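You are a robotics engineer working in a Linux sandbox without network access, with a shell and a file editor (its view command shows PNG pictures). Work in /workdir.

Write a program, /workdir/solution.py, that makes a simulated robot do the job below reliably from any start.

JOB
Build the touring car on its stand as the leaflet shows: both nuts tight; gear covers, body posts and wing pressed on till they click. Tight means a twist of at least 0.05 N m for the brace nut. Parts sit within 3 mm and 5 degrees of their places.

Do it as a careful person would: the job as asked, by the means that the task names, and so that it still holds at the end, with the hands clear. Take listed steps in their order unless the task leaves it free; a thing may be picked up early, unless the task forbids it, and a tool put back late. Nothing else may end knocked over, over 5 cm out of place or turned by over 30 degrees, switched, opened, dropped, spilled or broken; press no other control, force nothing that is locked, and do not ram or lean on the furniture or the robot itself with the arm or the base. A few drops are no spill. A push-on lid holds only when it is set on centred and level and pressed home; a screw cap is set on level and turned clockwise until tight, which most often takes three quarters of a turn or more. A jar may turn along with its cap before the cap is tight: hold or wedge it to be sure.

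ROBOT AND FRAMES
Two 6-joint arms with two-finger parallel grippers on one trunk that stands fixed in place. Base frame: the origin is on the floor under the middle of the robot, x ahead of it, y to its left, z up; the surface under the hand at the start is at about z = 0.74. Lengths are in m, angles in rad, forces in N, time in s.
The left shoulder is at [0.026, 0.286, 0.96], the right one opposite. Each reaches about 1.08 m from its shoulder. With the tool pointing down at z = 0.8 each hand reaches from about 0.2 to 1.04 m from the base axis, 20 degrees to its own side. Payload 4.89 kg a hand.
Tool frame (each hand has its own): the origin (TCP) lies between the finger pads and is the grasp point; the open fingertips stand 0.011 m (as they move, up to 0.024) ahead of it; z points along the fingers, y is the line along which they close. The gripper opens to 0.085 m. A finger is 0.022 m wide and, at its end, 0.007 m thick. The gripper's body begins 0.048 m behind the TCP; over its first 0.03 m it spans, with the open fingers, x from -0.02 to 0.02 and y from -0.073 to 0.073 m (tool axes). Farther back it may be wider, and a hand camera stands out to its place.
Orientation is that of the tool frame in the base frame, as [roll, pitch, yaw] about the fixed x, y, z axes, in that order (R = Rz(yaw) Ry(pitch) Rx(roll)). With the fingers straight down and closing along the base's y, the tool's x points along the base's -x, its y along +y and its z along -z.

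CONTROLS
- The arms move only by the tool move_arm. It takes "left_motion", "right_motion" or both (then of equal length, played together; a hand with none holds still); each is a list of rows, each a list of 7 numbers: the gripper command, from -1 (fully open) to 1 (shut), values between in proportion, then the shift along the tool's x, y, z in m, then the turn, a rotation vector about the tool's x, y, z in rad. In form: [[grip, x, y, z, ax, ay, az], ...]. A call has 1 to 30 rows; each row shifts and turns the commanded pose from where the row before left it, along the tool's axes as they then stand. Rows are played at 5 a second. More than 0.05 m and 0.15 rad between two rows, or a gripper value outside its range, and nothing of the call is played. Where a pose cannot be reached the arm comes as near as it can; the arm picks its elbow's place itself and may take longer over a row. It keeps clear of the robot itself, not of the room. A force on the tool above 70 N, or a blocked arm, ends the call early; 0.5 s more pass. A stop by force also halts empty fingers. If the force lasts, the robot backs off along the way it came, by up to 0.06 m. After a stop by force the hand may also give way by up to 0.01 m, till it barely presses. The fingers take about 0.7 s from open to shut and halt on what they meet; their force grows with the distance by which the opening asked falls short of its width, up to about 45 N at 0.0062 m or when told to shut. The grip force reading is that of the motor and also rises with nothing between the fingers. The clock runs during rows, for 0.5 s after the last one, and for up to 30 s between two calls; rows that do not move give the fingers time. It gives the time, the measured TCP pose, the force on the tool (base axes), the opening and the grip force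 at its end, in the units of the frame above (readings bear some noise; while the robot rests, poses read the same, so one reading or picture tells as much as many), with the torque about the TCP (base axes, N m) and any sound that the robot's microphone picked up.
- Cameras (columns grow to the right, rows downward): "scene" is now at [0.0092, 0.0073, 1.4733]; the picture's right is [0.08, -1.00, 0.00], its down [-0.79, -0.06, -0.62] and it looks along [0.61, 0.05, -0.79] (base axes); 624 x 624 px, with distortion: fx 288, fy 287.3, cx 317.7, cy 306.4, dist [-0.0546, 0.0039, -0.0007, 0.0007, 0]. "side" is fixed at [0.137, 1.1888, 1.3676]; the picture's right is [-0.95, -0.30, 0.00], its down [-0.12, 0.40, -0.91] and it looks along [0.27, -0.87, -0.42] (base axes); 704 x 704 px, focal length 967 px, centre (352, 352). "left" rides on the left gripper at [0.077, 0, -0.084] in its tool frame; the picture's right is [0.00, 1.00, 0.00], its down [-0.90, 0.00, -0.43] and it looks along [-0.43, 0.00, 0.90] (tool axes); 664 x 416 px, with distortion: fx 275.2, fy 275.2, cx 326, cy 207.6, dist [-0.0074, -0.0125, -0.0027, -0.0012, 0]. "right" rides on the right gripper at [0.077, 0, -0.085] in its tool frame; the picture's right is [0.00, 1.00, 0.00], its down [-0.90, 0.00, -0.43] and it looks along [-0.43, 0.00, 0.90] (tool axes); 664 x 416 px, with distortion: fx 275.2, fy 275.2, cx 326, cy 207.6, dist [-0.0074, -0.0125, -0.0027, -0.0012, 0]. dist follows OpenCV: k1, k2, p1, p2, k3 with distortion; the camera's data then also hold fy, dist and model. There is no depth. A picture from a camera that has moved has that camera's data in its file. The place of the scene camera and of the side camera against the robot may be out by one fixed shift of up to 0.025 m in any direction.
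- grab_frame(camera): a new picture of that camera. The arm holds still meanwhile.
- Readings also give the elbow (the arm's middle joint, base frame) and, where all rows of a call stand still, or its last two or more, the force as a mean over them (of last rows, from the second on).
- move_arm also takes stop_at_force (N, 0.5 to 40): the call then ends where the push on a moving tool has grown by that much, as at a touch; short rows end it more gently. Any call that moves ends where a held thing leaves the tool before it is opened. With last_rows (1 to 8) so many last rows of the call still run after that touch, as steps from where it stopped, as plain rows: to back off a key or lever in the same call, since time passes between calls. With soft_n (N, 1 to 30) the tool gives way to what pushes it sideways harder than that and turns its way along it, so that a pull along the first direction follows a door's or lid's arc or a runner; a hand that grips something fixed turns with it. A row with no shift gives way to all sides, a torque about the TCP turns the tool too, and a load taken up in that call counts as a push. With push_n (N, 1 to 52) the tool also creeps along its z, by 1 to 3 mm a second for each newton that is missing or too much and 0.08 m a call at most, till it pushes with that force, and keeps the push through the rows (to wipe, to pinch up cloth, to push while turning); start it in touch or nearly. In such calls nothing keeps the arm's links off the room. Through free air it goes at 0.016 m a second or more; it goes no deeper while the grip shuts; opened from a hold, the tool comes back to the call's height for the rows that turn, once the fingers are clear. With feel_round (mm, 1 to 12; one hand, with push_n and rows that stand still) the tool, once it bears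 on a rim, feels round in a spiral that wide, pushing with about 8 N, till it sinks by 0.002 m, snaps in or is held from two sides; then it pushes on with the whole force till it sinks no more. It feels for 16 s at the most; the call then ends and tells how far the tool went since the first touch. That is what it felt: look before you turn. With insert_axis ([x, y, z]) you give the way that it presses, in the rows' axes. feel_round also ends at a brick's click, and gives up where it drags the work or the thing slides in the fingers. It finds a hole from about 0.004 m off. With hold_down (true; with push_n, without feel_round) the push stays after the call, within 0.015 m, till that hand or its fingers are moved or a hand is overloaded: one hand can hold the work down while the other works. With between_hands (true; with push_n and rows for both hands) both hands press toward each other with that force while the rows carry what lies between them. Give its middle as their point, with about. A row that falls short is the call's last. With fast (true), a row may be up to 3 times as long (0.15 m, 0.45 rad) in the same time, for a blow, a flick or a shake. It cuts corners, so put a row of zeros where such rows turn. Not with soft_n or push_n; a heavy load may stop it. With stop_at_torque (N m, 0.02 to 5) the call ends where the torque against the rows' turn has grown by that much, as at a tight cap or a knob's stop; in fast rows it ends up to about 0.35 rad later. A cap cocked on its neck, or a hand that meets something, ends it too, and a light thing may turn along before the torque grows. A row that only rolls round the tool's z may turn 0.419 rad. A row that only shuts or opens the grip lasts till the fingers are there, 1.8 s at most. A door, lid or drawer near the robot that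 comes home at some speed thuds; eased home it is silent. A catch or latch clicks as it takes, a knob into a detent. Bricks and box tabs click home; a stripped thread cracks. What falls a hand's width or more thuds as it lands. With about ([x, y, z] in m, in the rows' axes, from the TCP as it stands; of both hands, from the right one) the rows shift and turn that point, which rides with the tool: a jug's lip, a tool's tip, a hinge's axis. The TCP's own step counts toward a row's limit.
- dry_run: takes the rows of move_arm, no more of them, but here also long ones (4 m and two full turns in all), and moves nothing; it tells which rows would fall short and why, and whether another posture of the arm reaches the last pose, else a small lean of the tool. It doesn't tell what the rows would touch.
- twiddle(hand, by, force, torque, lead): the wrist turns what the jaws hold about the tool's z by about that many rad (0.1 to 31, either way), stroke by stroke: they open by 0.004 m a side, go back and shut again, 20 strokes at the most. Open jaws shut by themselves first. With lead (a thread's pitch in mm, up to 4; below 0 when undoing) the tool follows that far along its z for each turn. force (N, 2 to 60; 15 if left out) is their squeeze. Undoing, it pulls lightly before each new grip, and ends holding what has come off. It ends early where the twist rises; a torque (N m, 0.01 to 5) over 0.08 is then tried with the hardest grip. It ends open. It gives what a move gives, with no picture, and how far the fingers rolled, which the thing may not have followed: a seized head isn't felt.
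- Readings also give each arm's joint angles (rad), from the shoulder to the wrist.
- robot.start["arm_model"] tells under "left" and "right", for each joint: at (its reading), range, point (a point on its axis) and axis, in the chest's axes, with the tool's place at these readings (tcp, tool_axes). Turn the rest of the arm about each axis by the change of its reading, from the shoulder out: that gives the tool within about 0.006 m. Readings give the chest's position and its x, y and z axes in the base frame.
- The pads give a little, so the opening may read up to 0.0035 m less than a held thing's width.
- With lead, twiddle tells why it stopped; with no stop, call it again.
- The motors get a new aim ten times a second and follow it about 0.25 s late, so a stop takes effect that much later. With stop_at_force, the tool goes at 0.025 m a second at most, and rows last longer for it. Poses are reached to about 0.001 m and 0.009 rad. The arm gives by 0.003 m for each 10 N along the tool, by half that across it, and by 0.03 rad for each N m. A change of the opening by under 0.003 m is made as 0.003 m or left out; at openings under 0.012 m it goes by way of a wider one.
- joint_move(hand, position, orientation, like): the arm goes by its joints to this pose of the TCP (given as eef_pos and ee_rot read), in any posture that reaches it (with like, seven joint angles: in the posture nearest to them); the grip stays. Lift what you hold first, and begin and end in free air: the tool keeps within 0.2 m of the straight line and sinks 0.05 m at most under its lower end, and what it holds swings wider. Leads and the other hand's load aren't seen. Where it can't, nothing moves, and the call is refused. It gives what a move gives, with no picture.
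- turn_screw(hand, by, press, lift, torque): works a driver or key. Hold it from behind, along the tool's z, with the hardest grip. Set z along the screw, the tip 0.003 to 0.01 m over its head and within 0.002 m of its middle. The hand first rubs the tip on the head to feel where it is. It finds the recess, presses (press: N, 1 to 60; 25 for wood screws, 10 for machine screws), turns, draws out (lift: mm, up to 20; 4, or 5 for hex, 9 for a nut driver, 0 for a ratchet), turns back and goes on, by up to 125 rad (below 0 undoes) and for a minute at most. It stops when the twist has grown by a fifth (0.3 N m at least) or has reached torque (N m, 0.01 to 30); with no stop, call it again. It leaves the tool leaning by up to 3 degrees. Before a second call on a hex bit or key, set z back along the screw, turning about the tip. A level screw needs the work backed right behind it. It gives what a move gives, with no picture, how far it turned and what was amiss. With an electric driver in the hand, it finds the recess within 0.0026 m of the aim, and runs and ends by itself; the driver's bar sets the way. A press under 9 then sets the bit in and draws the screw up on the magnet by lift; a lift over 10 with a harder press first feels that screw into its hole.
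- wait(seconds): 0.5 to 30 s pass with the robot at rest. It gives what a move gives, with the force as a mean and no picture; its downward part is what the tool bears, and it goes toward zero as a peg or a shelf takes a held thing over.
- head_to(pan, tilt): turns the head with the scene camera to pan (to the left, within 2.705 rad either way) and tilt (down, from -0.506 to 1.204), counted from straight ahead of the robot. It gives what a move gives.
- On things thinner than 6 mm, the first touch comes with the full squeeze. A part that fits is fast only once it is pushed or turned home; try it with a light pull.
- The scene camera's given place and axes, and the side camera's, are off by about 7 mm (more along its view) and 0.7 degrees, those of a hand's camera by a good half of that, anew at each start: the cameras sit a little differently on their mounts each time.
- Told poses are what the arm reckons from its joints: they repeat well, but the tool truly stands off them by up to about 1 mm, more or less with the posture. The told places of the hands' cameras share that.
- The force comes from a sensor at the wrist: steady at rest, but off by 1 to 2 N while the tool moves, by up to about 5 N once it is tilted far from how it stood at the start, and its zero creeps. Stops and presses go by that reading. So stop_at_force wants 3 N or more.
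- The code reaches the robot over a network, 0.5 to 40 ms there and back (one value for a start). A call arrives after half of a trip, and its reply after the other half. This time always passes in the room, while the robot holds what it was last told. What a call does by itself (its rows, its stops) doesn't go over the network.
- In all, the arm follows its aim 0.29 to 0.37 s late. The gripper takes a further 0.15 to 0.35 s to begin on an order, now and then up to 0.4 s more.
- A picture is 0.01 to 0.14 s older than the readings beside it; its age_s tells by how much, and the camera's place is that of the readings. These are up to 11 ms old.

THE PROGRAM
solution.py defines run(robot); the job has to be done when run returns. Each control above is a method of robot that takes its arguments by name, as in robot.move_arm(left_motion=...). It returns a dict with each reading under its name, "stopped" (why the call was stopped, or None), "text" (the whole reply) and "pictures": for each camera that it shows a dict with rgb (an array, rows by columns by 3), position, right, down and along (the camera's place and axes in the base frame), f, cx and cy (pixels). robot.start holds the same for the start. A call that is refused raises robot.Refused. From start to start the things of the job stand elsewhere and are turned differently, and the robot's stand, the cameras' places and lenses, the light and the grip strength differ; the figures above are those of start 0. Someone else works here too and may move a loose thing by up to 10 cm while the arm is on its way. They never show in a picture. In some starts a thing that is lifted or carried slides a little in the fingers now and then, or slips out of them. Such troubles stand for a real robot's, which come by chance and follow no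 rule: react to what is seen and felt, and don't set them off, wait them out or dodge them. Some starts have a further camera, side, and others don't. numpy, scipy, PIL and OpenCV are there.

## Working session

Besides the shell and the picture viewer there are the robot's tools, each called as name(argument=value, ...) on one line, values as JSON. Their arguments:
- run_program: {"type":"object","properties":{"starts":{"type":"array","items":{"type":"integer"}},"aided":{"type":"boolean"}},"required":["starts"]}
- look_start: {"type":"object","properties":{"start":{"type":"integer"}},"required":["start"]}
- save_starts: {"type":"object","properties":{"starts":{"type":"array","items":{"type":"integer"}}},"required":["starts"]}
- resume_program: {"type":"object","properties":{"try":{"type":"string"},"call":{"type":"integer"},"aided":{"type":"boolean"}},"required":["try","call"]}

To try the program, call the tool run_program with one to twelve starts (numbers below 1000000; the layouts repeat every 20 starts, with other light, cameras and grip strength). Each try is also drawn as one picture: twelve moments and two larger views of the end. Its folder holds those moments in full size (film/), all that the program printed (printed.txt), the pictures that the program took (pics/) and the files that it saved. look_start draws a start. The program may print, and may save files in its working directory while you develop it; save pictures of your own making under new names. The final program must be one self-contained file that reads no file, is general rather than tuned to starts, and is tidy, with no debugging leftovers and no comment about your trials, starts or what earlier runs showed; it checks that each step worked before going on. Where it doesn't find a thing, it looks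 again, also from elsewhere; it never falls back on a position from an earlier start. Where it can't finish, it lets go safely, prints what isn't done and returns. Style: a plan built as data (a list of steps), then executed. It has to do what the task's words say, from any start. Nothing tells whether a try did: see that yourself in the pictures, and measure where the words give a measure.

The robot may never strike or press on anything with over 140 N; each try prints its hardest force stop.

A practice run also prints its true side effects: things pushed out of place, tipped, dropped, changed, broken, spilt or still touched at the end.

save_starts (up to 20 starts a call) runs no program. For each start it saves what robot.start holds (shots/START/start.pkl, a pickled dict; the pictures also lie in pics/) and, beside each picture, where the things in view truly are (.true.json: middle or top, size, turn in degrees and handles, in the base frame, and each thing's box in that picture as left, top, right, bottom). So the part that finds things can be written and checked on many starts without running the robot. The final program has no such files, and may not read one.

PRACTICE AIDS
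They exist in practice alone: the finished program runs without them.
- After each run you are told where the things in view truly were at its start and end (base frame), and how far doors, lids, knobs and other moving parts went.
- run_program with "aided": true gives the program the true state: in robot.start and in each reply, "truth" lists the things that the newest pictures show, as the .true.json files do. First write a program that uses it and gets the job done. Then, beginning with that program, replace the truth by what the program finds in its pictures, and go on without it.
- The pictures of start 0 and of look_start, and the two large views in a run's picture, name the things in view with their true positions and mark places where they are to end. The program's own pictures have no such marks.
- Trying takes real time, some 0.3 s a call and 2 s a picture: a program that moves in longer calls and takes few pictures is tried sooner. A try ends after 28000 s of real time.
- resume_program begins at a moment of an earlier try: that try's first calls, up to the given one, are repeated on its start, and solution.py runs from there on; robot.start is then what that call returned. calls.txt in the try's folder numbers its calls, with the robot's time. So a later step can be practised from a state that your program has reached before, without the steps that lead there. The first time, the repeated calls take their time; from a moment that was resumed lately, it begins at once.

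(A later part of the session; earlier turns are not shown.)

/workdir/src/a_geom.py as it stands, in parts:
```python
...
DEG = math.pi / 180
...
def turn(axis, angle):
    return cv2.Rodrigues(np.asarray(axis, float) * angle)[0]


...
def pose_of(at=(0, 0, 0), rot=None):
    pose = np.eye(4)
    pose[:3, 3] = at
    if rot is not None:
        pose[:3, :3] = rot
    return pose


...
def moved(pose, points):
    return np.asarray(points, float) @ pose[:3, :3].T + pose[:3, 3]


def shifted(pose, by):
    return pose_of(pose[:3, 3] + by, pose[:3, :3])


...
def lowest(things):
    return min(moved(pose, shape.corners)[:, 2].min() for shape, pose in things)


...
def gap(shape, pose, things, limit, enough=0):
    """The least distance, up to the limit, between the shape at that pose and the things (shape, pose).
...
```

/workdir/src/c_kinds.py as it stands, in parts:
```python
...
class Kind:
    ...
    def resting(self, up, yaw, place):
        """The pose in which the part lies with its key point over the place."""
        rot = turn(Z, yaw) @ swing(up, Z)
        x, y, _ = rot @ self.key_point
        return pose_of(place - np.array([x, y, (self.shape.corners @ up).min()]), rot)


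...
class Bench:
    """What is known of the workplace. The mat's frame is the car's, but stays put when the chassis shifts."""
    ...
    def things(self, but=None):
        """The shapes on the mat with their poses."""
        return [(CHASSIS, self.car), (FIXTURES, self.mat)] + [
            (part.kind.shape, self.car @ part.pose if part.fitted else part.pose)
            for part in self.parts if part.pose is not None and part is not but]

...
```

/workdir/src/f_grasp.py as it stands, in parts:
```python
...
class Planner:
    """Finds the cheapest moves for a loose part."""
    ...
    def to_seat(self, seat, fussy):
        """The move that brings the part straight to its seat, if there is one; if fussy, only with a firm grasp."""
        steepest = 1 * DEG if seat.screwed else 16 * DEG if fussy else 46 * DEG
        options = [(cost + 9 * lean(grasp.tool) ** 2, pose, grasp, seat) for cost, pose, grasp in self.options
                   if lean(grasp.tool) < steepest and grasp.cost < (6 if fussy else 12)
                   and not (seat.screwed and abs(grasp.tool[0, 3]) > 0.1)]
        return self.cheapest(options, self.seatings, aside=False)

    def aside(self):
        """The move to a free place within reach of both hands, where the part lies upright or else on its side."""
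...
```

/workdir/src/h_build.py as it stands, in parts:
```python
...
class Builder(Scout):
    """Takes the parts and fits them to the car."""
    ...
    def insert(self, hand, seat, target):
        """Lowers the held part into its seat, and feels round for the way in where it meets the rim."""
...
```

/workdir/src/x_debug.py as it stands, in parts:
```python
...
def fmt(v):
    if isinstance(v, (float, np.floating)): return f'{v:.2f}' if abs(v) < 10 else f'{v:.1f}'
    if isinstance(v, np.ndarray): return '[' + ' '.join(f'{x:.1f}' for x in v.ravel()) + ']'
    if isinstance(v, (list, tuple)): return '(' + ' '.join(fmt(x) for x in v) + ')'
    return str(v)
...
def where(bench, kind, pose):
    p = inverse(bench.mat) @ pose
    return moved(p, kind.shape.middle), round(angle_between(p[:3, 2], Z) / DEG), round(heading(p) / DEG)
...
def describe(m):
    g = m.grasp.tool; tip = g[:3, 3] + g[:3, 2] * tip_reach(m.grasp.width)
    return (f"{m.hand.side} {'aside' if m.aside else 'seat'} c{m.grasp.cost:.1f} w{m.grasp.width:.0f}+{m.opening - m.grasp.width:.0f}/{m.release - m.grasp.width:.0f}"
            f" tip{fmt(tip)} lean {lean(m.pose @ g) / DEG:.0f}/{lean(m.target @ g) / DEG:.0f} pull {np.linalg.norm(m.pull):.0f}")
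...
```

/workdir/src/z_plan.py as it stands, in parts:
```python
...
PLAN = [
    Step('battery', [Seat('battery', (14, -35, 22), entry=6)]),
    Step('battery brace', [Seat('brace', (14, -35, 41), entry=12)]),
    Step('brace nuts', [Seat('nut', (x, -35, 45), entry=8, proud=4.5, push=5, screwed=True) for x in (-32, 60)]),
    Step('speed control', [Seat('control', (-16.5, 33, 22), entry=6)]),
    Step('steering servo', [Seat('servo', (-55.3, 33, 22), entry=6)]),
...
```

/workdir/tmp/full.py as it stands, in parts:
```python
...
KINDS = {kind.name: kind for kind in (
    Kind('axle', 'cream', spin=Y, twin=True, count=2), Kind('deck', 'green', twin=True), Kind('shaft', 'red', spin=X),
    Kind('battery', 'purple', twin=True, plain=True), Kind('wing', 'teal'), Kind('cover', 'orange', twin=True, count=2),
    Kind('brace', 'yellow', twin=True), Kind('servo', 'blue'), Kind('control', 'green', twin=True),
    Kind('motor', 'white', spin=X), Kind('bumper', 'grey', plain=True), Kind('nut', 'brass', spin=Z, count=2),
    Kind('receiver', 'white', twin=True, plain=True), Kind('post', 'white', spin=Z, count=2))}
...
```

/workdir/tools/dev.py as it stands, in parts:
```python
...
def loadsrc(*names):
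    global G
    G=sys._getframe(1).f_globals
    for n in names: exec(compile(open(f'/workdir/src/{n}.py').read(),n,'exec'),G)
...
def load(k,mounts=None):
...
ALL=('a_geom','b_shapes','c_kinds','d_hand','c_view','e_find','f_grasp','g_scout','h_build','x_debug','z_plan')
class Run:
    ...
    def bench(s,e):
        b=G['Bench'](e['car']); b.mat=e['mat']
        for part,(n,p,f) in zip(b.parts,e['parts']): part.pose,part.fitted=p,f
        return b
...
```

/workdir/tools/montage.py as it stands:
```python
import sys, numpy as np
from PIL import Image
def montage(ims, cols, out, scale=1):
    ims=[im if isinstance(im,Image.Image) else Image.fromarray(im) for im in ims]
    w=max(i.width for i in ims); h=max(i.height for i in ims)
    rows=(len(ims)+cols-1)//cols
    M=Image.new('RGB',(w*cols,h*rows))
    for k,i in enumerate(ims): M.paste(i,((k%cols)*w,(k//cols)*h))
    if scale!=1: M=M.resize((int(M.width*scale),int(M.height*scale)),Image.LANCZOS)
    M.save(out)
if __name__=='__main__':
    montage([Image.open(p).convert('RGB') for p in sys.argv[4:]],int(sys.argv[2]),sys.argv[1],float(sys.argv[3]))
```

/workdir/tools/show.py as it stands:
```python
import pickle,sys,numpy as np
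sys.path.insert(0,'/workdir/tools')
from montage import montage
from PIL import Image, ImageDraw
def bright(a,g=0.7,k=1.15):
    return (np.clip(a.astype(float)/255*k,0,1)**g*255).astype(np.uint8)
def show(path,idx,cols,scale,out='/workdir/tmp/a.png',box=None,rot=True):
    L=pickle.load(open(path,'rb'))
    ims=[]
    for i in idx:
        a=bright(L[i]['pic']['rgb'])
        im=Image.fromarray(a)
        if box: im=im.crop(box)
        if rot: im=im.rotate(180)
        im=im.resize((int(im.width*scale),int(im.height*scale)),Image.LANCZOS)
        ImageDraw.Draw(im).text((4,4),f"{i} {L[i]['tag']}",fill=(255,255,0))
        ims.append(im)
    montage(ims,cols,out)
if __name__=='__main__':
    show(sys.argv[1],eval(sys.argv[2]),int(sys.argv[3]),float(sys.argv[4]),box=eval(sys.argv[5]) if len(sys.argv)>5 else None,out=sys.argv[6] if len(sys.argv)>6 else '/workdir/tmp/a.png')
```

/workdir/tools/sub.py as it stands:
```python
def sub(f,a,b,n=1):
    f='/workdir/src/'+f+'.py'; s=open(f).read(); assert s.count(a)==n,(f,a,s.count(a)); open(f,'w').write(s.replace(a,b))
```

```bash
cd /workdir && cat > tmp/t13.py <<'E'
import sys; sys.path.insert(0,'/workdir/tools')
from dev import *
loadsrc(*ALL)
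M=pickle.load(open('data/mounts.pkl','rb'))
kind=KINDS['wing']; print(np.round(kind.ups,2),kind.toppled,kind.mass_point)
rng=np.random.default_rng(1)
for k in eval(sys.argv[1]):
  for up in kind.ups:
    D=pickle.load(open(f'data/s{k}.pkl','rb'))
    class R: start=D['start']
    B=Builder(R); hands=B.hands; B.bench=bench=Bench(M[k]['leftcar']); bench.mat=pose_of(D['C'],turn(Z,-90*DEG))
    for part,(n,p,sc) in zip(bench.parts,pickle.load(open(f'data/found{k}.pkl','rb'))): part.pose=p
    seats=[s for st in PLAN for s in st.seats]
    for seat in seats[:-2]:
        part=[p for p in bench.parts if p.kind is seat.kind and not p.fitted][0]; part.pose,part.fitted=pose_of(seat.at),True
    seat=seats[-2]; part=[p for p in bench.parts if p.kind is kind][0]
    while True:
        part.pose=kind.resting(up,rng.uniform(0,6.28),moved(bench.mat,[rng.uniform(-330,330),rng.uniform(-220,60),0]))
        if gap(kind.shape,part.pose,bench.things(but=part),5)>4 and (abs(where(bench,kind,part.pose)[0][0])>200 or where(bench,kind,part.pose)[0][1]<-100): break
    line=f'{k}: up {np.round(up,2)} {fmt(where(bench,kind,part.pose))}'
    for n in range(6):
        t=time.time()
        P=Planner(bench,hands,part); m=P.to_seat(seat,n<4) or P.aside() or P.to_seat(seat,False)
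        if not m: line+=f'\n    FAIL {time.time()-t:.1f}s'; break
        line+=f"\n    {describe(m)} {time.time()-t:.1f}s"+(f" drop {lowest([(part.kind.shape,m.target)])-bench.mat[2,3]:.1f} {fmt(where(bench,kind,m.target))}" if m.aside else '')
        part.pose=shifted(m.target,(bench.mat[2,3]-lowest([(part.kind.shape,m.target)]))*Z)
        if not m.aside: break
    print(line,flush=True)
E
OMP_NUM_THREADS=1 python tmp/t13.py "[0,3,7]"
```

```text
[[ 0.    0.    1.  ]
 [-1.   -0.   -0.  ]
 [-0.    1.    0.  ]
 [ 0.    0.41  0.91]
 [ 0.18 -0.   -0.98]
 [ 1.   -0.    0.  ]
 [ 0.   -1.    0.  ]
 [-0.   -0.41  0.91]
 [-0.76  0.    0.65]] [0.   0.41 0.91] [ 3.88  0.   23.68]
0: up [0. 0. 1.] ([297.4 -180.7 18.1] 0 -86)
    right seat c3.1 w30+12/8 tip[4.8 22.0 22.0] lean 0/0 pull 0 2.1s
0: up [-1. -0. -0.] ([-126.2 -107.4 16.3] 90 71)
    left aside c3.1 w19+12/10 tip[6.1 0.0 5.0] lean 0/2 pull 0 1.0s drop -1.6 ([21.4 -189.0 15.5] 92 180)
    left aside c13.0 w19+12/10 tip[-10.2 0.0 3.9] lean 47/43 pull 0 0.4s drop 3.8 ([26.1 -175.0 22.0] 2 180)
    right seat c3.1 w30+12/8 tip[4.8 22.0 22.0] lean 2/0 pull 0 3.0s
0: up [-0.  1.  0.] ([192.4 -141.2 50.0] 90 -151)
    left aside c2.3 w30+12/10 tip[4.8 -0.4 26.1] lean 45/21 pull 0 0.3s drop 0.0 ([-343.7 -17.6 20.4] 24 180)
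    left seat c3.1 w30+12/8 tip[4.8 22.2 21.7] lean 9/15 pull 0 1.7s
0: up [0.   0.41 0.91] ([-239.4 -108.9 20.4] 24 -107)
    left seat c3.1 w30+12/8 tip[4.8 22.2 21.7] lean 9/15 pull 0 1.1s
0: up [ 0.18 -0.   -0.98] ([210.9 -28.7 15.0] 170 -37)
    right aside c2.7 w19+12/10 tip[-1.6 0.0 15.2] lean 35/48 pull 0 1.1s drop 0.8 ([34.6 -189.0 17.1] 88 0)
    left aside c2.5 w19+12/10 tip[-6.1 0.0 11.0] lean 2/2 pull 0 0.9s drop 0.8 ([34.6 -189.0 17.1] 88 0)
    left aside c2.5 w19+12/10 tip[-6.1 0.0 11.0] lean 2/2 pull 0 0.9s drop 0.8 ([34.6 -189.0 17.1] 88 0)
    left aside c2.5 w19+12/10 tip[-6.1 0.0 11.0] lean 2/2 pull 0 0.9s drop 0.8 ([34.6 -189.0 17.1] 88 0)
    left aside c2.5 w19+12/10 tip[-6.1 0.0 11.0] lean 2/2 pull 0 0.9s drop 0.8 ([34.6 -189.0 17.1] 88 0)
    left aside c2.5 w19+12/10 tip[-6.1 0.0 11.0] lean 2/2 pull 0 0.9s drop 0.8 ([34.6 -189.0 17.1] 88 0)
0: up [ 1. -0.  0.] ([170.9 -160.5 16.3] 90 178)
    right aside c2.5 w19+12/10 tip[-6.1 0.0 11.0] lean 0/2 pull 0 0.9s drop 0.8 ([34.6 -189.0 17.1] 88 0)
    left aside c2.5 w19+12/10 tip[-6.1 0.0 11.0] lean 2/2 pull 0 0.9s drop 0.8 ([34.6 -189.0 17.1] 88 0)
    left aside c2.5 w19+12/10 tip[-6.1 0.0 11.0] lean 2/2 pull 0 0.9s drop 0.8 ([34.6 -189.0 17.1] 88 0)
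    left aside c2.5 w19+12/10 tip[-6.1 0.0 11.0] lean 2/2 pull 0 0.9s drop 0.8 ([34.6 -189.0 17.1] 88 0)
    left aside c2.5 w19+12/10 tip[-6.1 0.0 11.0] lean 2/2 pull 0 0.9s drop 0.8 ([34.6 -189.0 17.1] 88 0)
    left aside c2.5 w19+12/10 tip[-6.1 0.0 11.0] lean 2/2 pull 0 0.9s drop 0.8 ([34.6 -189.0 17.1] 88 0)
0: up [ 0. -1.  0.] ([-284.6 6.2 50.0] 90 29)
    left aside c2.1 w30+12/10 tip[4.8 3.3 26.0] lean 45/45 pull 0 0.2s drop -0.3 ([15.9 -182.0 17.9] 2 0)
    left seat c3.1 w30+12/8 tip[4.8 22.0 22.0] lean 2/0 pull 0 2.1s
0: up [-0.   -0.41  0.91] ([26.5 -163.5 20.4] 24 -147)
    left seat c3.1 w30+12/8 tip[4.8 -22.2 21.7] lean 9/15 pull 0 1.8s
0: up [-0.76  0.    0.65] ([222.1 -13.1 12.3] 49 -59)
    right aside c9.4 w30+4/10 tip[4.8 -6.3 31.1] lean 51/9 pull 0 1.4s drop 0.0 ([343.7 -42.4 20.4] 24 0)
    right seat c3.0 w30+12/8 tip[4.8 21.2 17.8] lean 9/15 pull 0 1.2s
3: up [0. 0. 1.] ([-196.6 -139.7 18.1] 0 129)
    left seat c3.1 w30+12/8 tip[4.8 -22.2 21.7] lean 15/15 pull 0 1.9s
3: up [-1. -0. -0.] ([-5.6 -196.1 16.3] 90 -22)
    left aside c13.0 w19+12/10 tip[-10.2 0.0 3.9] lean 45/43 pull 0 0.3s drop 3.8 ([26.1 -161.0 22.0] 2 180)
    right seat c3.1 w30+12/8 tip[4.8 22.0 22.0] lean 2/0 pull 0 2.1s
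3: up [-0.  1.  0.] ([194.5 -138.3 50.0] 90 -88)
    right aside c2.1 w30+12/10 tip[4.8 -3.3 26.0] lean 45/21 pull 0 0.2s drop 0.0 ([343.7 -132.4 20.4] 24 0)
    right seat c3.1 w30+12/8 tip[4.8 22.0 22.0] lean 24/0 pull 0 0.8s
3: up [0.   0.41 0.91] ([17.7 -175.6 20.4] 24 7)
    right seat c3.1 w30+12/8 tip[4.8 22.0 22.0] lean 24/0 pull 0 1.6s
3: up [ 0.18 -0.   -0.98] ([2.5 -215.4 15.0] 170 47)
    left aside c2.7 w19+12/10 tip[-1.6 0.0 15.2] lean 35/48 pull 0 1.0s drop 0.8 ([21.4 -161.0 17.1] 88 180)
    left aside c2.5 w19+12/10 tip[-6.1 0.0 11.0] lean 2/2 pull 0 0.9s drop 0.8 ([34.6 -189.0 17.1] 88 0)
    right aside c2.5 w19+12/10 tip[-6.1 0.0 11.0] lean 2/2 pull 0 0.9s drop 0.8 ([34.6 -189.0 17.1] 88 0)
    right aside c2.5 w19+12/10 tip[-6.1 0.0 11.0] lean 2/2 pull 0 0.9s drop 0.8 ([34.6 -189.0 17.1] 88 0)
    right aside c2.5 w19+12/10 tip[-6.1 0.0 11.0] lean 2/2 pull 0 0.9s drop 0.8 ([34.6 -189.0 17.1] 88 0)
    right aside c2.5 w19+12/10 tip[-6.1 0.0 11.0] lean 2/2 pull 0 0.9s drop 0.8 ([34.6 -189.0 17.1] 88 0)
3: up [ 1. -0.  0.] ([311.0 -146.4 16.3] 90 -92)
    right aside c2.5 w19+12/10 tip[-6.1 0.0 11.0] lean 0/2 pull 0 0.9s drop 0.8 ([34.6 -189.0 17.1] 88 0)
    right aside c2.5 w19+12/10 tip[-6.1 0.0 11.0] lean 2/2 pull 0 0.9s drop 0.8 ([34.6 -189.0 17.1] 88 0)
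    right aside c2.5 w19+12/10 tip[-6.1 0.0 11.0] lean 2/2 pull 0 0.9s drop 0.8 ([34.6 -189.0 17.1] 88 0)
    right aside c2.5 w19+12/10 tip[-6.1 0.0 11.0] lean 2/2 pull 0 0.9s drop 0.8 ([34.6 -189.0 17.1] 88 0)
    right aside c2.5 w19+12/10 tip[-6.1 0.0 11.0] lean 2/2 pull 0 0.9s drop 0.8 ([34.6 -189.0 17.1] 88 0)
    right aside c2.5 w19+12/10 tip[-6.1 0.0 11.0] lean 2/2 pull 0 0.9s drop 0.8 ([34.6 -189.0 17.1] 88 0)
3: up [ 0. -1.  0.] ([-36.8 -167.7 50.0] 90 -1)
    left aside c5.7 w30+12/10 tip[4.8 -11.4 16.5] lean 15/15 pull 0 1.1s drop 0.0 ([43.9 -202.6 50.0] 90 -2)
    right aside c5.7 w30+12/10 tip[4.8 -11.4 16.5] lean 15/15 pull 0 1.2s drop 0.0 ([43.9 -202.6 50.0] 90 -2)
    right aside c5.7 w30+12/10 tip[4.8 -11.4 16.5] lean 15/15 pull 0 1.1s drop 0.0 ([43.9 -202.6 50.0] 90 -2)
    right aside c5.7 w30+12/10 tip[4.8 -11.4 16.5] lean 15/15 pull 0 1.1s drop 0.0 ([43.9 -202.6 50.0] 90 -2)
    right aside c5.7 w30+12/10 tip[4.8 -11.4 16.5] lean 15/15 pull 0 1.3s drop 0.0 ([43.9 -202.6 50.0] 90 -2)
    right aside c5.7 w30+12/10 tip[4.8 -11.4 16.5] lean 15/15 pull 0 1.3s drop 0.0 ([43.9 -202.6 50.0] 90 -2)
3: up [-0.   -0.41  0.91] ([-316.1 -135.6 20.4] 24 56)
    left seat c3.1 w30+12/8 tip[4.8 -22.2 21.7] lean 9/15 pull 0 1.3s
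3: up [-0.76  0.    0.65] ([10.2 -182.0 12.3] 49 146)
    left aside c9.4 w30+4/10 tip[4.8 -6.3 31.1] lean 51/9 pull 0 1.3s drop 0.0 ([-343.7 -182.6 20.4] 24 180)
    left seat c3.1 w30+12/8 tip[4.8 -22.2 21.7] lean 39/15 pull 0 1.3s
7: up [0. 0. 1.] ([-146.6 -182.7 18.1] 0 -12)
    right seat c3.1 w30+12/8 tip[4.8 22.0 22.0] lean 0/0 pull 0 1.5s
7: up [-1. -0. -0.] ([-212.8 -172.3 16.3] 90 107)
    left aside c13.0 w19+12/10 tip[-10.2 0.0 3.9] lean 45/43 pull 0 0.3s drop 3.8 ([-28.0 -222.1 22.0] 2 90)
    right seat c3.1 w30+12/8 tip[4.8 22.0 22.0] lean 2/0 pull 0 1.3s
7: up [-0.  1.  0.] ([286.9 -207.8 50.0] 90 34)
    right aside c2.1 w30+12/10 tip[4.8 -3.3 26.0] lean 45/21 pull 0 0.2s drop 0.0 ([-343.7 -182.6 20.4] 24 180)
    left aside c1.4 w30+12/10 tip[4.8 -3.4 21.9] lean 6/6 pull 0 1.4s drop 0.0 ([-343.7 -182.6 20.4] 24 180)
    left aside c1.4 w30+12/10 tip[4.8 -3.4 21.9] lean 6/6 pull 0 1.5s drop 0.0 ([-343.7 -182.6 20.4] 24 180)
    left aside c1.4 w30+12/10 tip[4.8 -3.4 21.9] lean 6/6 pull 0 1.6s drop 0.0 ([-343.7 -182.6 20.4] 24 180)
    left aside c1.4 w30+12/10 tip[4.8 -3.4 21.9] lean 6/6 pull 0 3.5s drop 0.0 ([-343.7 -182.6 20.4] 24 180)
    left aside c1.4 w30+12/10 tip[4.8 -3.4 21.9] lean 6/6 pull 0 3.5s drop 0.0 ([-343.7 -182.6 20.4] 24 180)
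7: up [0.   0.41 0.91] ([-94.9 -194.7 20.4] 24 132)
    right seat c3.1 w30+12/8 tip[4.8 22.0 22.0] lean 24/0 pull 0 2.0s
7: up [ 0.18 -0.   -0.98] ([-316.9 -197.1 15.0] 170 49)
    left aside c2.7 w19+12/10 tip[-1.6 0.0 15.2] lean 35/48 pull 0 1.0s drop 0.8 ([-34.6 -182.0 17.1] 88 180)
    right aside c2.5 w19+12/10 tip[-6.1 0.0 11.0] lean 2/2 pull 0 0.9s drop 0.8 ([-21.4 -182.0 17.1] 88 0)
    right aside c2.5 w19+12/10 tip[-6.1 0.0 11.0] lean 2/2 pull 0 0.9s drop 0.8 ([-21.4 -182.0 17.1] 88 0)
    right aside c2.5 w19+12/10 tip[-6.1 0.0 11.0] lean 2/2 pull 0 0.9s drop 0.8 ([-21.4 -182.0 17.1] 88 0)
    right aside c2.5 w19+12/10 tip[-6.1 0.0 11.0] lean 2/2 pull 0 0.9s drop 0.8 ([-21.4 -182.0 17.1] 88 0)
    right aside c2.5 w19+12/10 tip[-6.1 0.0 11.0] lean 2/2 pull 0 0.9s drop 0.8 ([-21.4 -182.0 17.1] 88 0)
7: up [ 1. -0.  0.] ([-283.6 -191.1 16.3] 90 27)
    left aside c2.5 w19+12/10 tip[-6.1 0.0 11.0] lean 0/2 pull 0 0.9s drop 0.8 ([-21.4 -182.0 17.1] 88 0)
    right aside c2.5 w19+12/10 tip[-6.1 0.0 11.0] lean 2/2 pull 0 0.9s drop 0.8 ([-21.4 -182.0 17.1] 88 0)
    right aside c2.5 w19+12/10 tip[-6.1 0.0 11.0] lean 2/2 pull 0 0.9s drop 0.8 ([-21.4 -182.0 17.1] 88 0)
    right aside c2.5 w19+12/10 tip[-6.1 0.0 11.0] lean 2/2 pull 0 0.9s drop 0.8 ([-21.4 -182.0 17.1] 88 0)
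    right aside c2.5 w19+12/10 tip[-6.1 0.0 11.0] lean 2/2 pull 0 0.9s drop 0.8 ([-21.4 -182.0 17.1] 88 0)
    right aside c2.5 w19+12/10 tip[-6.1 0.0 11.0] lean 2/2 pull 0 0.9s drop 0.8 ([-21.4 -182.0 17.1] 88 0)
7: up [ 0. -1.  0.] ([173.6 -125.8 50.0] 90 77)
    right aside c2.1 w30+12/10 tip[4.8 3.3 26.0] lean 45/45 pull 0 0.2s drop -0.3 ([-28.0 -222.1 17.9] 2 90)
    right seat c3.1 w30+12/8 tip[4.8 22.0 22.0] lean 2/0 pull 0 1.3s
7: up [-0.   -0.41  0.91] ([-73.8 -122.4 20.4] 24 138)
    right seat c3.1 w30+12/8 tip[4.8 22.0 22.0] lean 24/0 pull 0 1.6s
7: up [-0.76  0.    0.65] ([-56.5 -199.9 12.3] 49 45)
    right aside c9.4 w30+4/10 tip[4.8 -6.3 31.1] lean 51/9 pull 0 1.3s drop 0.0 ([343.7 -132.4 20.4] 24 0)
    right seat c3.1 w30+12/8 tip[4.8 22.0 22.0] lean 24/0 pull 0 0.8s
```

```bash
cd /workdir && cat > tmp/e2.py <<'E'
import sys; sys.path.insert(0,'tools')
from sub import sub
sub('c_kinds', "self.toppled = max(self.ups[1:], key=lambda up: up[2], default=None)", "self.toppled = max(self.ups, key=lambda up: up @ (Z - X))")
sub('f_grasp', "(-46, 46), (22, 31))", "(-46, 46), (21.5, 29))")
sub('f_grasp', "STEEPEST = 56 * DEG  # the tool's greatest lean\n", "STEEPEST = 61 * DEG  # the tool's greatest lean\nCHANCE = np.random.default_rng(0)  # varies how parts are laid down, so that a second try differs from the first\n")
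sub('f_grasp', "- room + 0.03 * (yaw % 90)", "- room + CHANCE.uniform(0, 8)")
E
python tmp/e2.py; OMP_NUM_THREADS=1 python tmp/t13.py "[0,3]" > tmp/o1.txt & OMP_NUM_THREADS=1 python tmp/t13.py "[7,4]" > tmp/o2.txt; wait; cat tmp/o1.txt tmp/o2.txt | grep -v "^ *\[" | cut -c1-130
```

```text
0: up [0. 0. 1.] ([297.4 -180.7 18.1] 0 -86)
    right seat c3.1 w30+12/8 tip[4.8 22.0 20.0] lean 0/0 pull 0 1.9s
0: up [-1. -0. -0.] ([-126.2 -107.4 16.3] 90 71)
    left aside c2.9 w19+12/10 tip[0.4 0.0 6.0] lean 15/26 pull 0 0.4s drop 0.0 ([349.3 -60.0 12.3] 49 0)
    right seat c4.5 w30+12/8 tip[4.8 22.0 24.0] lean 49/0 pull 0 0.7s
0: up [-0.  1.  0.] ([192.4 -141.2 50.0] 90 -151)
    right aside c2.2 w30+12/10 tip[4.8 -5.1 24.3] lean 45/45 pull 0 0.2s drop -0.3 ([12.7 -169.3 17.9] 3 -135)
    left seat c3.1 w30+12/8 tip[4.8 22.0 20.0] lean 2/0 pull 0 2.1s
0: up [0.   0.41 0.91] ([-239.4 -108.9 20.4] 24 -107)
    left seat c3.1 w30+12/8 tip[4.8 21.7 19.8] lean 9/15 pull 0 0.8s
0: up [ 0.18 -0.   -0.98] ([210.9 -28.7 15.0] 170 -37)
    right aside c2.7 w19+12/10 tip[-1.6 0.0 15.2] lean 35/48 pull 0 1.3s drop 0.8 ([34.6 -189.0 17.1] 88 0)
    left aside c2.5 w19+12/10 tip[-6.1 0.0 11.0] lean 2/2 pull 0 1.1s drop 0.8 ([9.4 -158.6 17.1] 88 -135)
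    left aside c2.5 w19+12/10 tip[-6.1 0.0 11.0] lean 2/2 pull 0 1.0s drop 0.8 ([21.4 -175.0 17.1] 88 180)
    left aside c2.5 w19+12/10 tip[-6.1 0.0 11.0] lean 2/2 pull 0 1.0s drop 0.8 ([14.0 -202.6 17.1] 88 -90)
    left aside c2.5 w19+12/10 tip[-6.1 0.0 11.0] lean 2/2 pull 0 1.0s drop 0.8 ([32.6 -191.4 17.1] 88 45)
    left aside c2.5 w19+12/10 tip[-6.1 0.0 11.0] lean 2/2 pull 0 1.0s drop 0.8 ([-4.6 -156.4 17.1] 88 135)
0: up [ 1. -0.  0.] ([170.9 -160.5 16.3] 90 178)
    right aside c2.5 w19+12/10 tip[-6.1 0.0 11.0] lean 0/2 pull 0 1.0s drop 0.8 ([9.4 -158.6 17.1] 88 -135)
    left aside c2.5 w19+12/10 tip[-6.1 0.0 11.0] lean 2/2 pull 0 1.0s drop 0.8 ([14.0 -202.6 17.1] 88 -90)
    left aside c2.5 w19+12/10 tip[-6.1 0.0 11.0] lean 2/2 pull 0 1.0s drop 0.8 ([32.6 -191.4 17.1] 88 45)
    left aside c2.5 w19+12/10 tip[-6.1 0.0 11.0] lean 2/2 pull 0 1.0s drop 0.8 ([14.0 -224.4 17.1] 88 90)
    left aside c2.5 w19+12/10 tip[-6.1 0.0 11.0] lean 2/2 pull 0 1.0s drop 0.8 ([21.4 -175.0 17.1] 88 180)
    left aside c2.5 w19+12/10 tip[-6.1 0.0 11.0] lean 2/2 pull 0 1.0s drop 0.8 ([14.0 -224.4 17.1] 88 90)
0: up [ 0. -1.  0.] ([-284.6 6.2 50.0] 90 29)
    left aside c1.4 w30+12/10 tip[4.8 4.6 19.7] lean 60/30 pull 0 0.2s drop -0.3 ([26.1 -175.0 17.9] 2 180)
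    right seat c3.1 w30+12/8 tip[4.8 22.0 20.0] lean 2/0 pull 0 2.4s
0: up [-0.   -0.41  0.91] ([26.5 -163.5 20.4] 24 -147)
    left seat c3.1 w30+12/8 tip[4.8 -21.7 19.8] lean 9/15 pull 0 1.9s
0: up [-0.76  0.    0.65] ([222.1 -13.1 12.3] 49 -59)
    right aside c5.1 w19+12/10 tip[-4.1 0.0 -2.1] lean 4/4 pull 0 0.6s drop 0.0 ([349.3 -60.0 12.3] 49 0)
    right seat c4.5 w30+12/8 tip[4.8 22.0 24.0] lean 49/0 pull 0 0.6s
3: up [0. 0. 1.] ([-196.6 -139.7 18.1] 0 129)
    left seat c3.1 w30+12/8 tip[4.8 -21.7 19.8] lean 15/15 pull 0 2.1s
3: up [-1. -0. -0.] ([-5.6 -196.1 16.3] 90 -22)
    left aside c2.9 w19+12/10 tip[0.4 0.0 6.0] lean 15/26 pull 0 0.3s drop 0.0 ([-349.3 -180.0 12.3] 49 180)
    left seat c4.3 w30+12/8 tip[4.8 -23.3 25.6] lean 51/15 pull 0 0.7s
3: up [-0.  1.  0.] ([194.5 -138.3 50.0] 90 -88)
    right aside c1.4 w30+12/10 tip[4.8 -4.6 19.7] lean 60/30 pull 0 0.2s drop -0.3 ([14.0 -215.1 17.9] 2 90)
    right seat c3.1 w30+12/8 tip[4.8 22.0 20.0] lean 2/0 pull 0 2.0s
3: up [0.   0.41 0.91] ([17.7 -175.6 20.4] 24 7)
    right seat c3.1 w30+12/8 tip[4.8 22.0 20.0] lean 24/0 pull 0 1.7s
3: up [ 0.18 -0.   -0.98] ([2.5 -215.4 15.0] 170 47)
    left aside c2.7 w19+12/10 tip[-1.6 0.0 15.2] lean 35/48 pull 0 1.1s drop 0.8 ([9.4 -158.6 17.1] 88 -135)
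    left aside c2.5 w19+12/10 tip[-6.1 0.0 11.0] lean 2/2 pull 0 1.1s drop 0.8 ([14.0 -202.6 17.1] 88 -90)
    left aside c2.5 w19+12/10 tip[-6.1 0.0 11.0] lean 2/2 pull 0 1.1s drop 0.8 ([14.0 -202.6 17.1] 88 -90)
    left aside c2.5 w19+12/10 tip[-6.1 0.0 11.0] lean 2/2 pull 0 1.1s drop 0.8 ([32.6 -191.4 17.1] 88 45)
    left aside c2.5 w19+12/10 tip[-6.1 0.0 11.0] lean 2/2 pull 0 1.1s drop 0.8 ([9.4 -172.6 17.1] 88 -135)
    left aside c2.5 w19+12/10 tip[-6.1 0.0 11.0] lean 2/2 pull 0 1.1s drop 0.8 ([21.4 -161.0 17.1] 88 180)
3: up [ 1. -0.  0.] ([311.0 -146.4 16.3] 90 -92)
    right aside c2.5 w19+12/10 tip[-6.1 0.0 11.0] lean 0/2 pull 0 1.0s drop 0.8 ([32.6 -191.4 17.1] 88 45)
    left aside c2.5 w19+12/10 tip[-6.1 0.0 11.0] lean 2/2 pull 0 1.1s drop 0.8 ([14.0 -202.6 17.1] 88 -90)
    left aside c2.5 w19+12/10 tip[-6.1 0.0 11.0] lean 2/2 pull 0 1.1s drop 0.8 ([21.4 -161.0 17.1] 88 180)
    left aside c2.5 w19+12/10 tip[-6.1 0.0 11.0] lean 2/2 pull 0 1.0s drop 0.8 ([34.6 -189.0 17.1] 88 0)
    right aside c2.5 w19+12/10 tip[-6.1 0.0 11.0] lean 2/2 pull 0 1.1s drop 0.8 ([34.6 -189.0 17.1] 88 0)
    right aside c2.5 w19+12/10 tip[-6.1 0.0 11.0] lean 2/2 pull 0 1.1s drop 0.8 ([4.6 -193.6 17.1] 88 -45)
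3: up [ 0. -1.  0.] ([-36.8 -167.7 50.0] 90 -1)
    left aside c4.9 w30+12/10 tip[4.8 2.5 31.5] lean 30/60 pull 0 0.4s drop -0.3 ([14.0 -215.1 17.9] 2 90)
    right seat c3.1 w30+12/8 tip[4.8 22.0 20.0] lean 2/0 pull 0 1.9s
3: up [-0.   -0.41  0.91] ([-316.1 -135.6 20.4] 24 56)
    left seat c3.1 w30+12/8 tip[4.8 -21.7 19.8] lean 9/15 pull 0 1.3s
3: up [-0.76  0.    0.65] ([10.2 -182.0 12.3] 49 146)
    left aside c2.9 w19+12/10 tip[0.4 0.0 6.0] lean 26/26 pull 0 0.4s drop 0.0 ([-349.3 -180.0 12.3] 49 180)
    left seat c4.3 w30+12/8 tip[4.8 -23.3 25.6] lean 51/15 pull 0 0.7s
7: up [0. 0. 1.] ([297.4 -180.7 18.1] 0 -86)
    right seat c3.1 w30+12/8 tip[4.8 22.0 20.0] lean 0/0 pull 0 1.1s
7: up [-1. -0. -0.] ([-126.2 -107.4 16.3] 90 71)
    left aside c2.9 w19+12/10 tip[0.4 0.0 6.0] lean 15/26 pull 0 0.3s drop 0.0 ([-349.3 -180.0 12.3] 49 180)
    left aside c2.9 w19+12/10 tip[0.4 0.0 6.0] lean 26/26 pull 0 0.9s drop 0.0 ([-349.3 -180.0 12.3] 49 180)
    left aside c2.9 w19+12/10 tip[0.4 0.0 6.0] lean 26/26 pull 0 0.8s drop 0.0 ([-349.3 -180.0 12.3] 49 180)
    left aside c2.9 w19+12/10 tip[0.4 0.0 6.0] lean 26/26 pull 0 0.8s drop 0.0 ([-349.3 -180.0 12.3] 49 180)
    left aside c2.9 w19+12/10 tip[0.4 0.0 6.0] lean 26/26 pull 0 1.9s drop 0.0 ([-349.3 -180.0 12.3] 49 180)
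    left aside c2.9 w19+12/10 tip[0.4 0.0 6.0] lean 26/26 pull 0 1.8s drop 0.0 ([-349.3 -180.0 12.3] 49 180)
7: up [-0.  1.  0.] ([192.4 -141.2 50.0] 90 -151)
    right aside c2.2 w30+12/10 tip[4.8 -5.1 24.3] lean 45/45 pull 0 0.2s drop -0.3 ([-29.3 -173.7 17.9] 2 135)
    right seat c3.1 w30+12/8 tip[4.8 22.0 20.0] lean 2/0 pull 0 1.6s
7: up [0.   0.41 0.91] ([-239.4 -108.9 20.4] 24 -107)
    right seat c3.1 w30+12/8 tip[4.8 21.7 19.8] lean 9/15 pull 0 1.4s
7: up [ 0.18 -0.   -0.98] ([210.9 -28.7 15.0] 170 -37)
    right aside c2.7 w19+12/10 tip[-1.6 0.0 15.2] lean 35/48 pull 0 1.0s drop 0.8 ([-28.0 -210.4 17.1] 88 90)
    right aside c2.5 w19+12/10 tip[-6.1 0.0 11.0] lean 2/2 pull 0 1.1s drop 0.8 ([-37.4 -193.6 17.1] 88 -45)
    right aside c2.5 w19+12/10 tip[-6.1 0.0 11.0] lean 2/2 pull 0 1.1s drop 0.8 ([-28.0 -223.6 17.1] 88 -90)
    right aside c2.5 w19+12/10 tip[-6.1 0.0 11.0] lean 2/2 pull 0 1.0s drop 0.8 ([-28.0 -223.6 17.1] 88 -90)
    right aside c2.5 w19+12/10 tip[-6.1 0.0 11.0] lean 2/2 pull 0 1.0s drop 0.8 ([-32.6 -191.4 17.1] 88 135)
    right aside c2.5 w19+12/10 tip[-6.1 0.0 11.0] lean 2/2 pull 0 1.0s drop 0.8 ([-32.6 -191.4 17.1] 88 135)
7: up [ 1. -0.  0.] ([170.9 -160.5 16.3] 90 178)
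    right aside c2.5 w19+12/10 tip[-6.1 0.0 11.0] lean 0/2 pull 0 1.0s drop 0.8 ([-28.0 -223.6 17.1] 88 -90)
    right aside c2.5 w19+12/10 tip[-6.1 0.0 11.0] lean 2/2 pull 0 1.0s drop 0.8 ([-37.4 -193.6 17.1] 88 -45)
    right aside c2.5 w19+12/10 tip[-6.1 0.0 11.0] lean 2/2 pull 0 1.1s drop 0.8 ([-28.0 -210.4 17.1] 88 90)
    right aside c2.5 w19+12/10 tip[-6.1 0.0 11.0] lean 2/2 pull 0 1.0s drop 0.8 ([-34.6 -182.0 17.1] 88 180)
    right aside c2.5 w19+12/10 tip[-6.1 0.0 11.0] lean 2/2 pull 0 1.0s drop 0.8 ([-37.4 -193.6 17.1] 88 -45)
    right aside c2.5 w19+12/10 tip[-6.1 0.0 11.0] lean 2/2 pull 0 1.1s drop 0.8 ([-21.4 -182.0 17.1] 88 0)
7: up [ 0. -1.  0.] ([-284.6 6.2 50.0] 90 29)
    left aside c5.6 w30+12/10 tip[4.8 -12.9 16.1] lean 15/15 pull 0 1.0s drop 0.0 ([-64.0 -213.3 50.0] 90 42)
    left aside c1.4 w30+12/10 tip[4.8 4.6 19.7] lean 60/30 pull 0 0.2s drop -0.3 ([-28.0 -204.9 17.9] 2 -90)
    right seat c3.1 w30+12/8 tip[4.8 22.0 20.0] lean 2/0 pull 0 1.3s
7: up [-0.   -0.41  0.91] ([26.5 -163.5 20.4] 24 -147)
    right seat c3.1 w30+12/8 tip[4.8 22.0 20.0] lean 24/0 pull 0 2.0s
7: up [-0.76  0.    0.65] ([222.1 -13.1 12.3] 49 -59)
    right aside c5.1 w19+7/10 tip[-4.1 0.0 -2.1] lean 4/4 pull 0 0.4s drop 0.0 ([-349.3 -180.0 12.3] 49 180)
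    left aside c2.9 w19+12/10 tip[0.4 0.0 6.0] lean 26/26 pull 0 0.8s drop 0.0 ([-349.3 -180.0 12.3] 49 180)
    left aside c2.9 w19+12/10 tip[0.4 0.0 6.0] lean 26/26 pull 0 0.8s drop 0.0 ([-349.3 -180.0 12.3] 49 180)
    left aside c2.9 w19+12/10 tip[0.4 0.0 6.0] lean 26/26 pull 0 0.9s drop 0.0 ([-349.3 -180.0 12.3] 49 180)
    left aside c2.9 w19+12/10 tip[0.4 0.0 6.0] lean 26/26 pull 0 1.8s drop 0.0 ([-349.3 -180.0 12.3] 49 180)
    left aside c2.9 w19+12/10 tip[0.4 0.0 6.0] lean 26/26 pull 0 1.8s drop 0.0 ([-349.3 -180.0 12.3] 49 180)
4: up [0. 0. 1.] ([1.2 -198.8 18.1] 0 -22)
    right seat c3.1 w30+12/8 tip[4.8 22.0 20.0] lean 0/0 pull 0 2.0s
4: up [-1. -0. -0.] ([187.9 -131.1 16.3] 90 -88)
    right aside c2.9 w19+12/10 tip[0.4 0.0 6.0] lean 15/26 pull 0 0.3s drop 0.0 ([349.3 -60.0 12.3] 49 0)
    right seat c4.5 w30+12/8 tip[4.8 22.0 24.0] lean 49/0 pull 0 0.6s
4: up [-0.  1.  0.] ([17.3 -171.9 50.0] 90 7)
    right aside c2.2 w30+12/10 tip[4.8 -5.1 24.3] lean 45/45 pull 0 0.3s drop -0.3 ([-12.1 -161.0 17.9] 2 0)
    right seat c3.1 w30+12/8 tip[4.8 22.0 20.0] lean 2/0 pull 0 2.0s
4: up [0.   0.41 0.91] ([-248.4 -11.8 20.4] 24 35)
    right seat c3.1 w30+12/8 tip[4.8 21.7 19.8] lean 9/15 pull 0 2.8s
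4: up [ 0.18 -0.   -0.98] ([2.5 -215.4 15.0] 170 47)
    right aside c2.7 w19+12/10 tip[-1.6 0.0 15.2] lean 35/48 pull 0 1.0s drop 0.8 ([-7.4 -161.0 17.1] 88 0)
    right aside c2.5 w19+12/10 tip[-6.1 0.0 11.0] lean 2/2 pull 0 1.0s drop 0.8 ([-4.6 -179.6 17.1] 88 -135)
    left aside c2.5 w19+12/10 tip[-6.1 0.0 11.0] lean 2/2 pull 0 1.1s drop 0.8 ([-14.0 -196.4 17.1] 88 90)
    left aside c2.5 w19+12/10 tip[-6.1 0.0 11.0] lean 2/2 pull 0 1.1s drop 0.8 ([-4.6 -179.6 17.1] 88 -135)
    left aside c2.5 w19+12/10 tip[-6.1 0.0 11.0] lean 2/2 pull 0 1.1s drop 0.8 ([-14.0 -216.6 17.1] 88 -90)
    left aside c2.5 w19+12/10 tip[-6.1 0.0 11.0] lean 2/2 pull 0 1.0s drop 0.8 ([-9.4 -200.6 17.1] 88 -45)
4: up [ 1. -0.  0.] ([311.0 -146.4 16.3] 90 -92)
    right aside c2.5 w19+12/10 tip[-6.1 0.0 11.0] lean 0/2 pull 0 0.9s drop 0.8 ([-7.4 -161.0 17.1] 88 0)
    right aside c2.5 w19+12/10 tip[-6.1 0.0 11.0] lean 2/2 pull 0 1.0s drop 0.8 ([-14.0 -216.6 17.1] 88 -90)
    left aside c2.5 w19+12/10 tip[-6.1 0.0 11.0] lean 2/2 pull 0 1.0s drop 0.8 ([-9.4 -200.6 17.1] 88 -45)
    right aside c2.5 w19+12/10 tip[-6.1 0.0 11.0] lean 2/2 pull 0 1.0s drop 0.8 ([-14.0 -216.6 17.1] 88 -90)
    left aside c2.5 w19+12/10 tip[-6.1 0.0 11.0] lean 2/2 pull 0 1.0s drop 0.8 ([-20.6 -168.0 17.1] 88 180)
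    left aside c2.5 w19+12/10 tip[-6.1 0.0 11.0] lean 2/2 pull 0 1.0s drop 0.8 ([-14.0 -216.6 17.1] 88 -90)
4: up [ 0. -1.  0.] ([-36.8 -167.7 50.0] 90 -1)
    left aside c2.2 w30+12/10 tip[4.8 5.1 24.3] lean 45/45 pull 0 0.2s drop -0.3 ([-12.7 -190.3 17.9] 2 -45)
    right seat c3.1 w30+12/8 tip[4.8 22.0 20.0] lean 2/0 pull 0 2.1s
4: up [-0.   -0.41  0.91] ([-316.1 -135.6 20.4] 24 56)
    left seat c3.1 w30+12/8 tip[4.8 -21.7 19.8] lean 9/15 pull 0 1.5s
4: up [-0.76  0.    0.65] ([10.2 -182.0 12.3] 49 146)
    right aside c2.9 w19+12/10 tip[0.4 0.0 6.0] lean 26/26 pull 0 0.4s drop 0.0 ([349.3 -60.0 12.3] 49 0)
    right seat c4.5 w30+12/8 tip[4.8 22.0 24.0] lean 49/0 pull 0 0.6s
```

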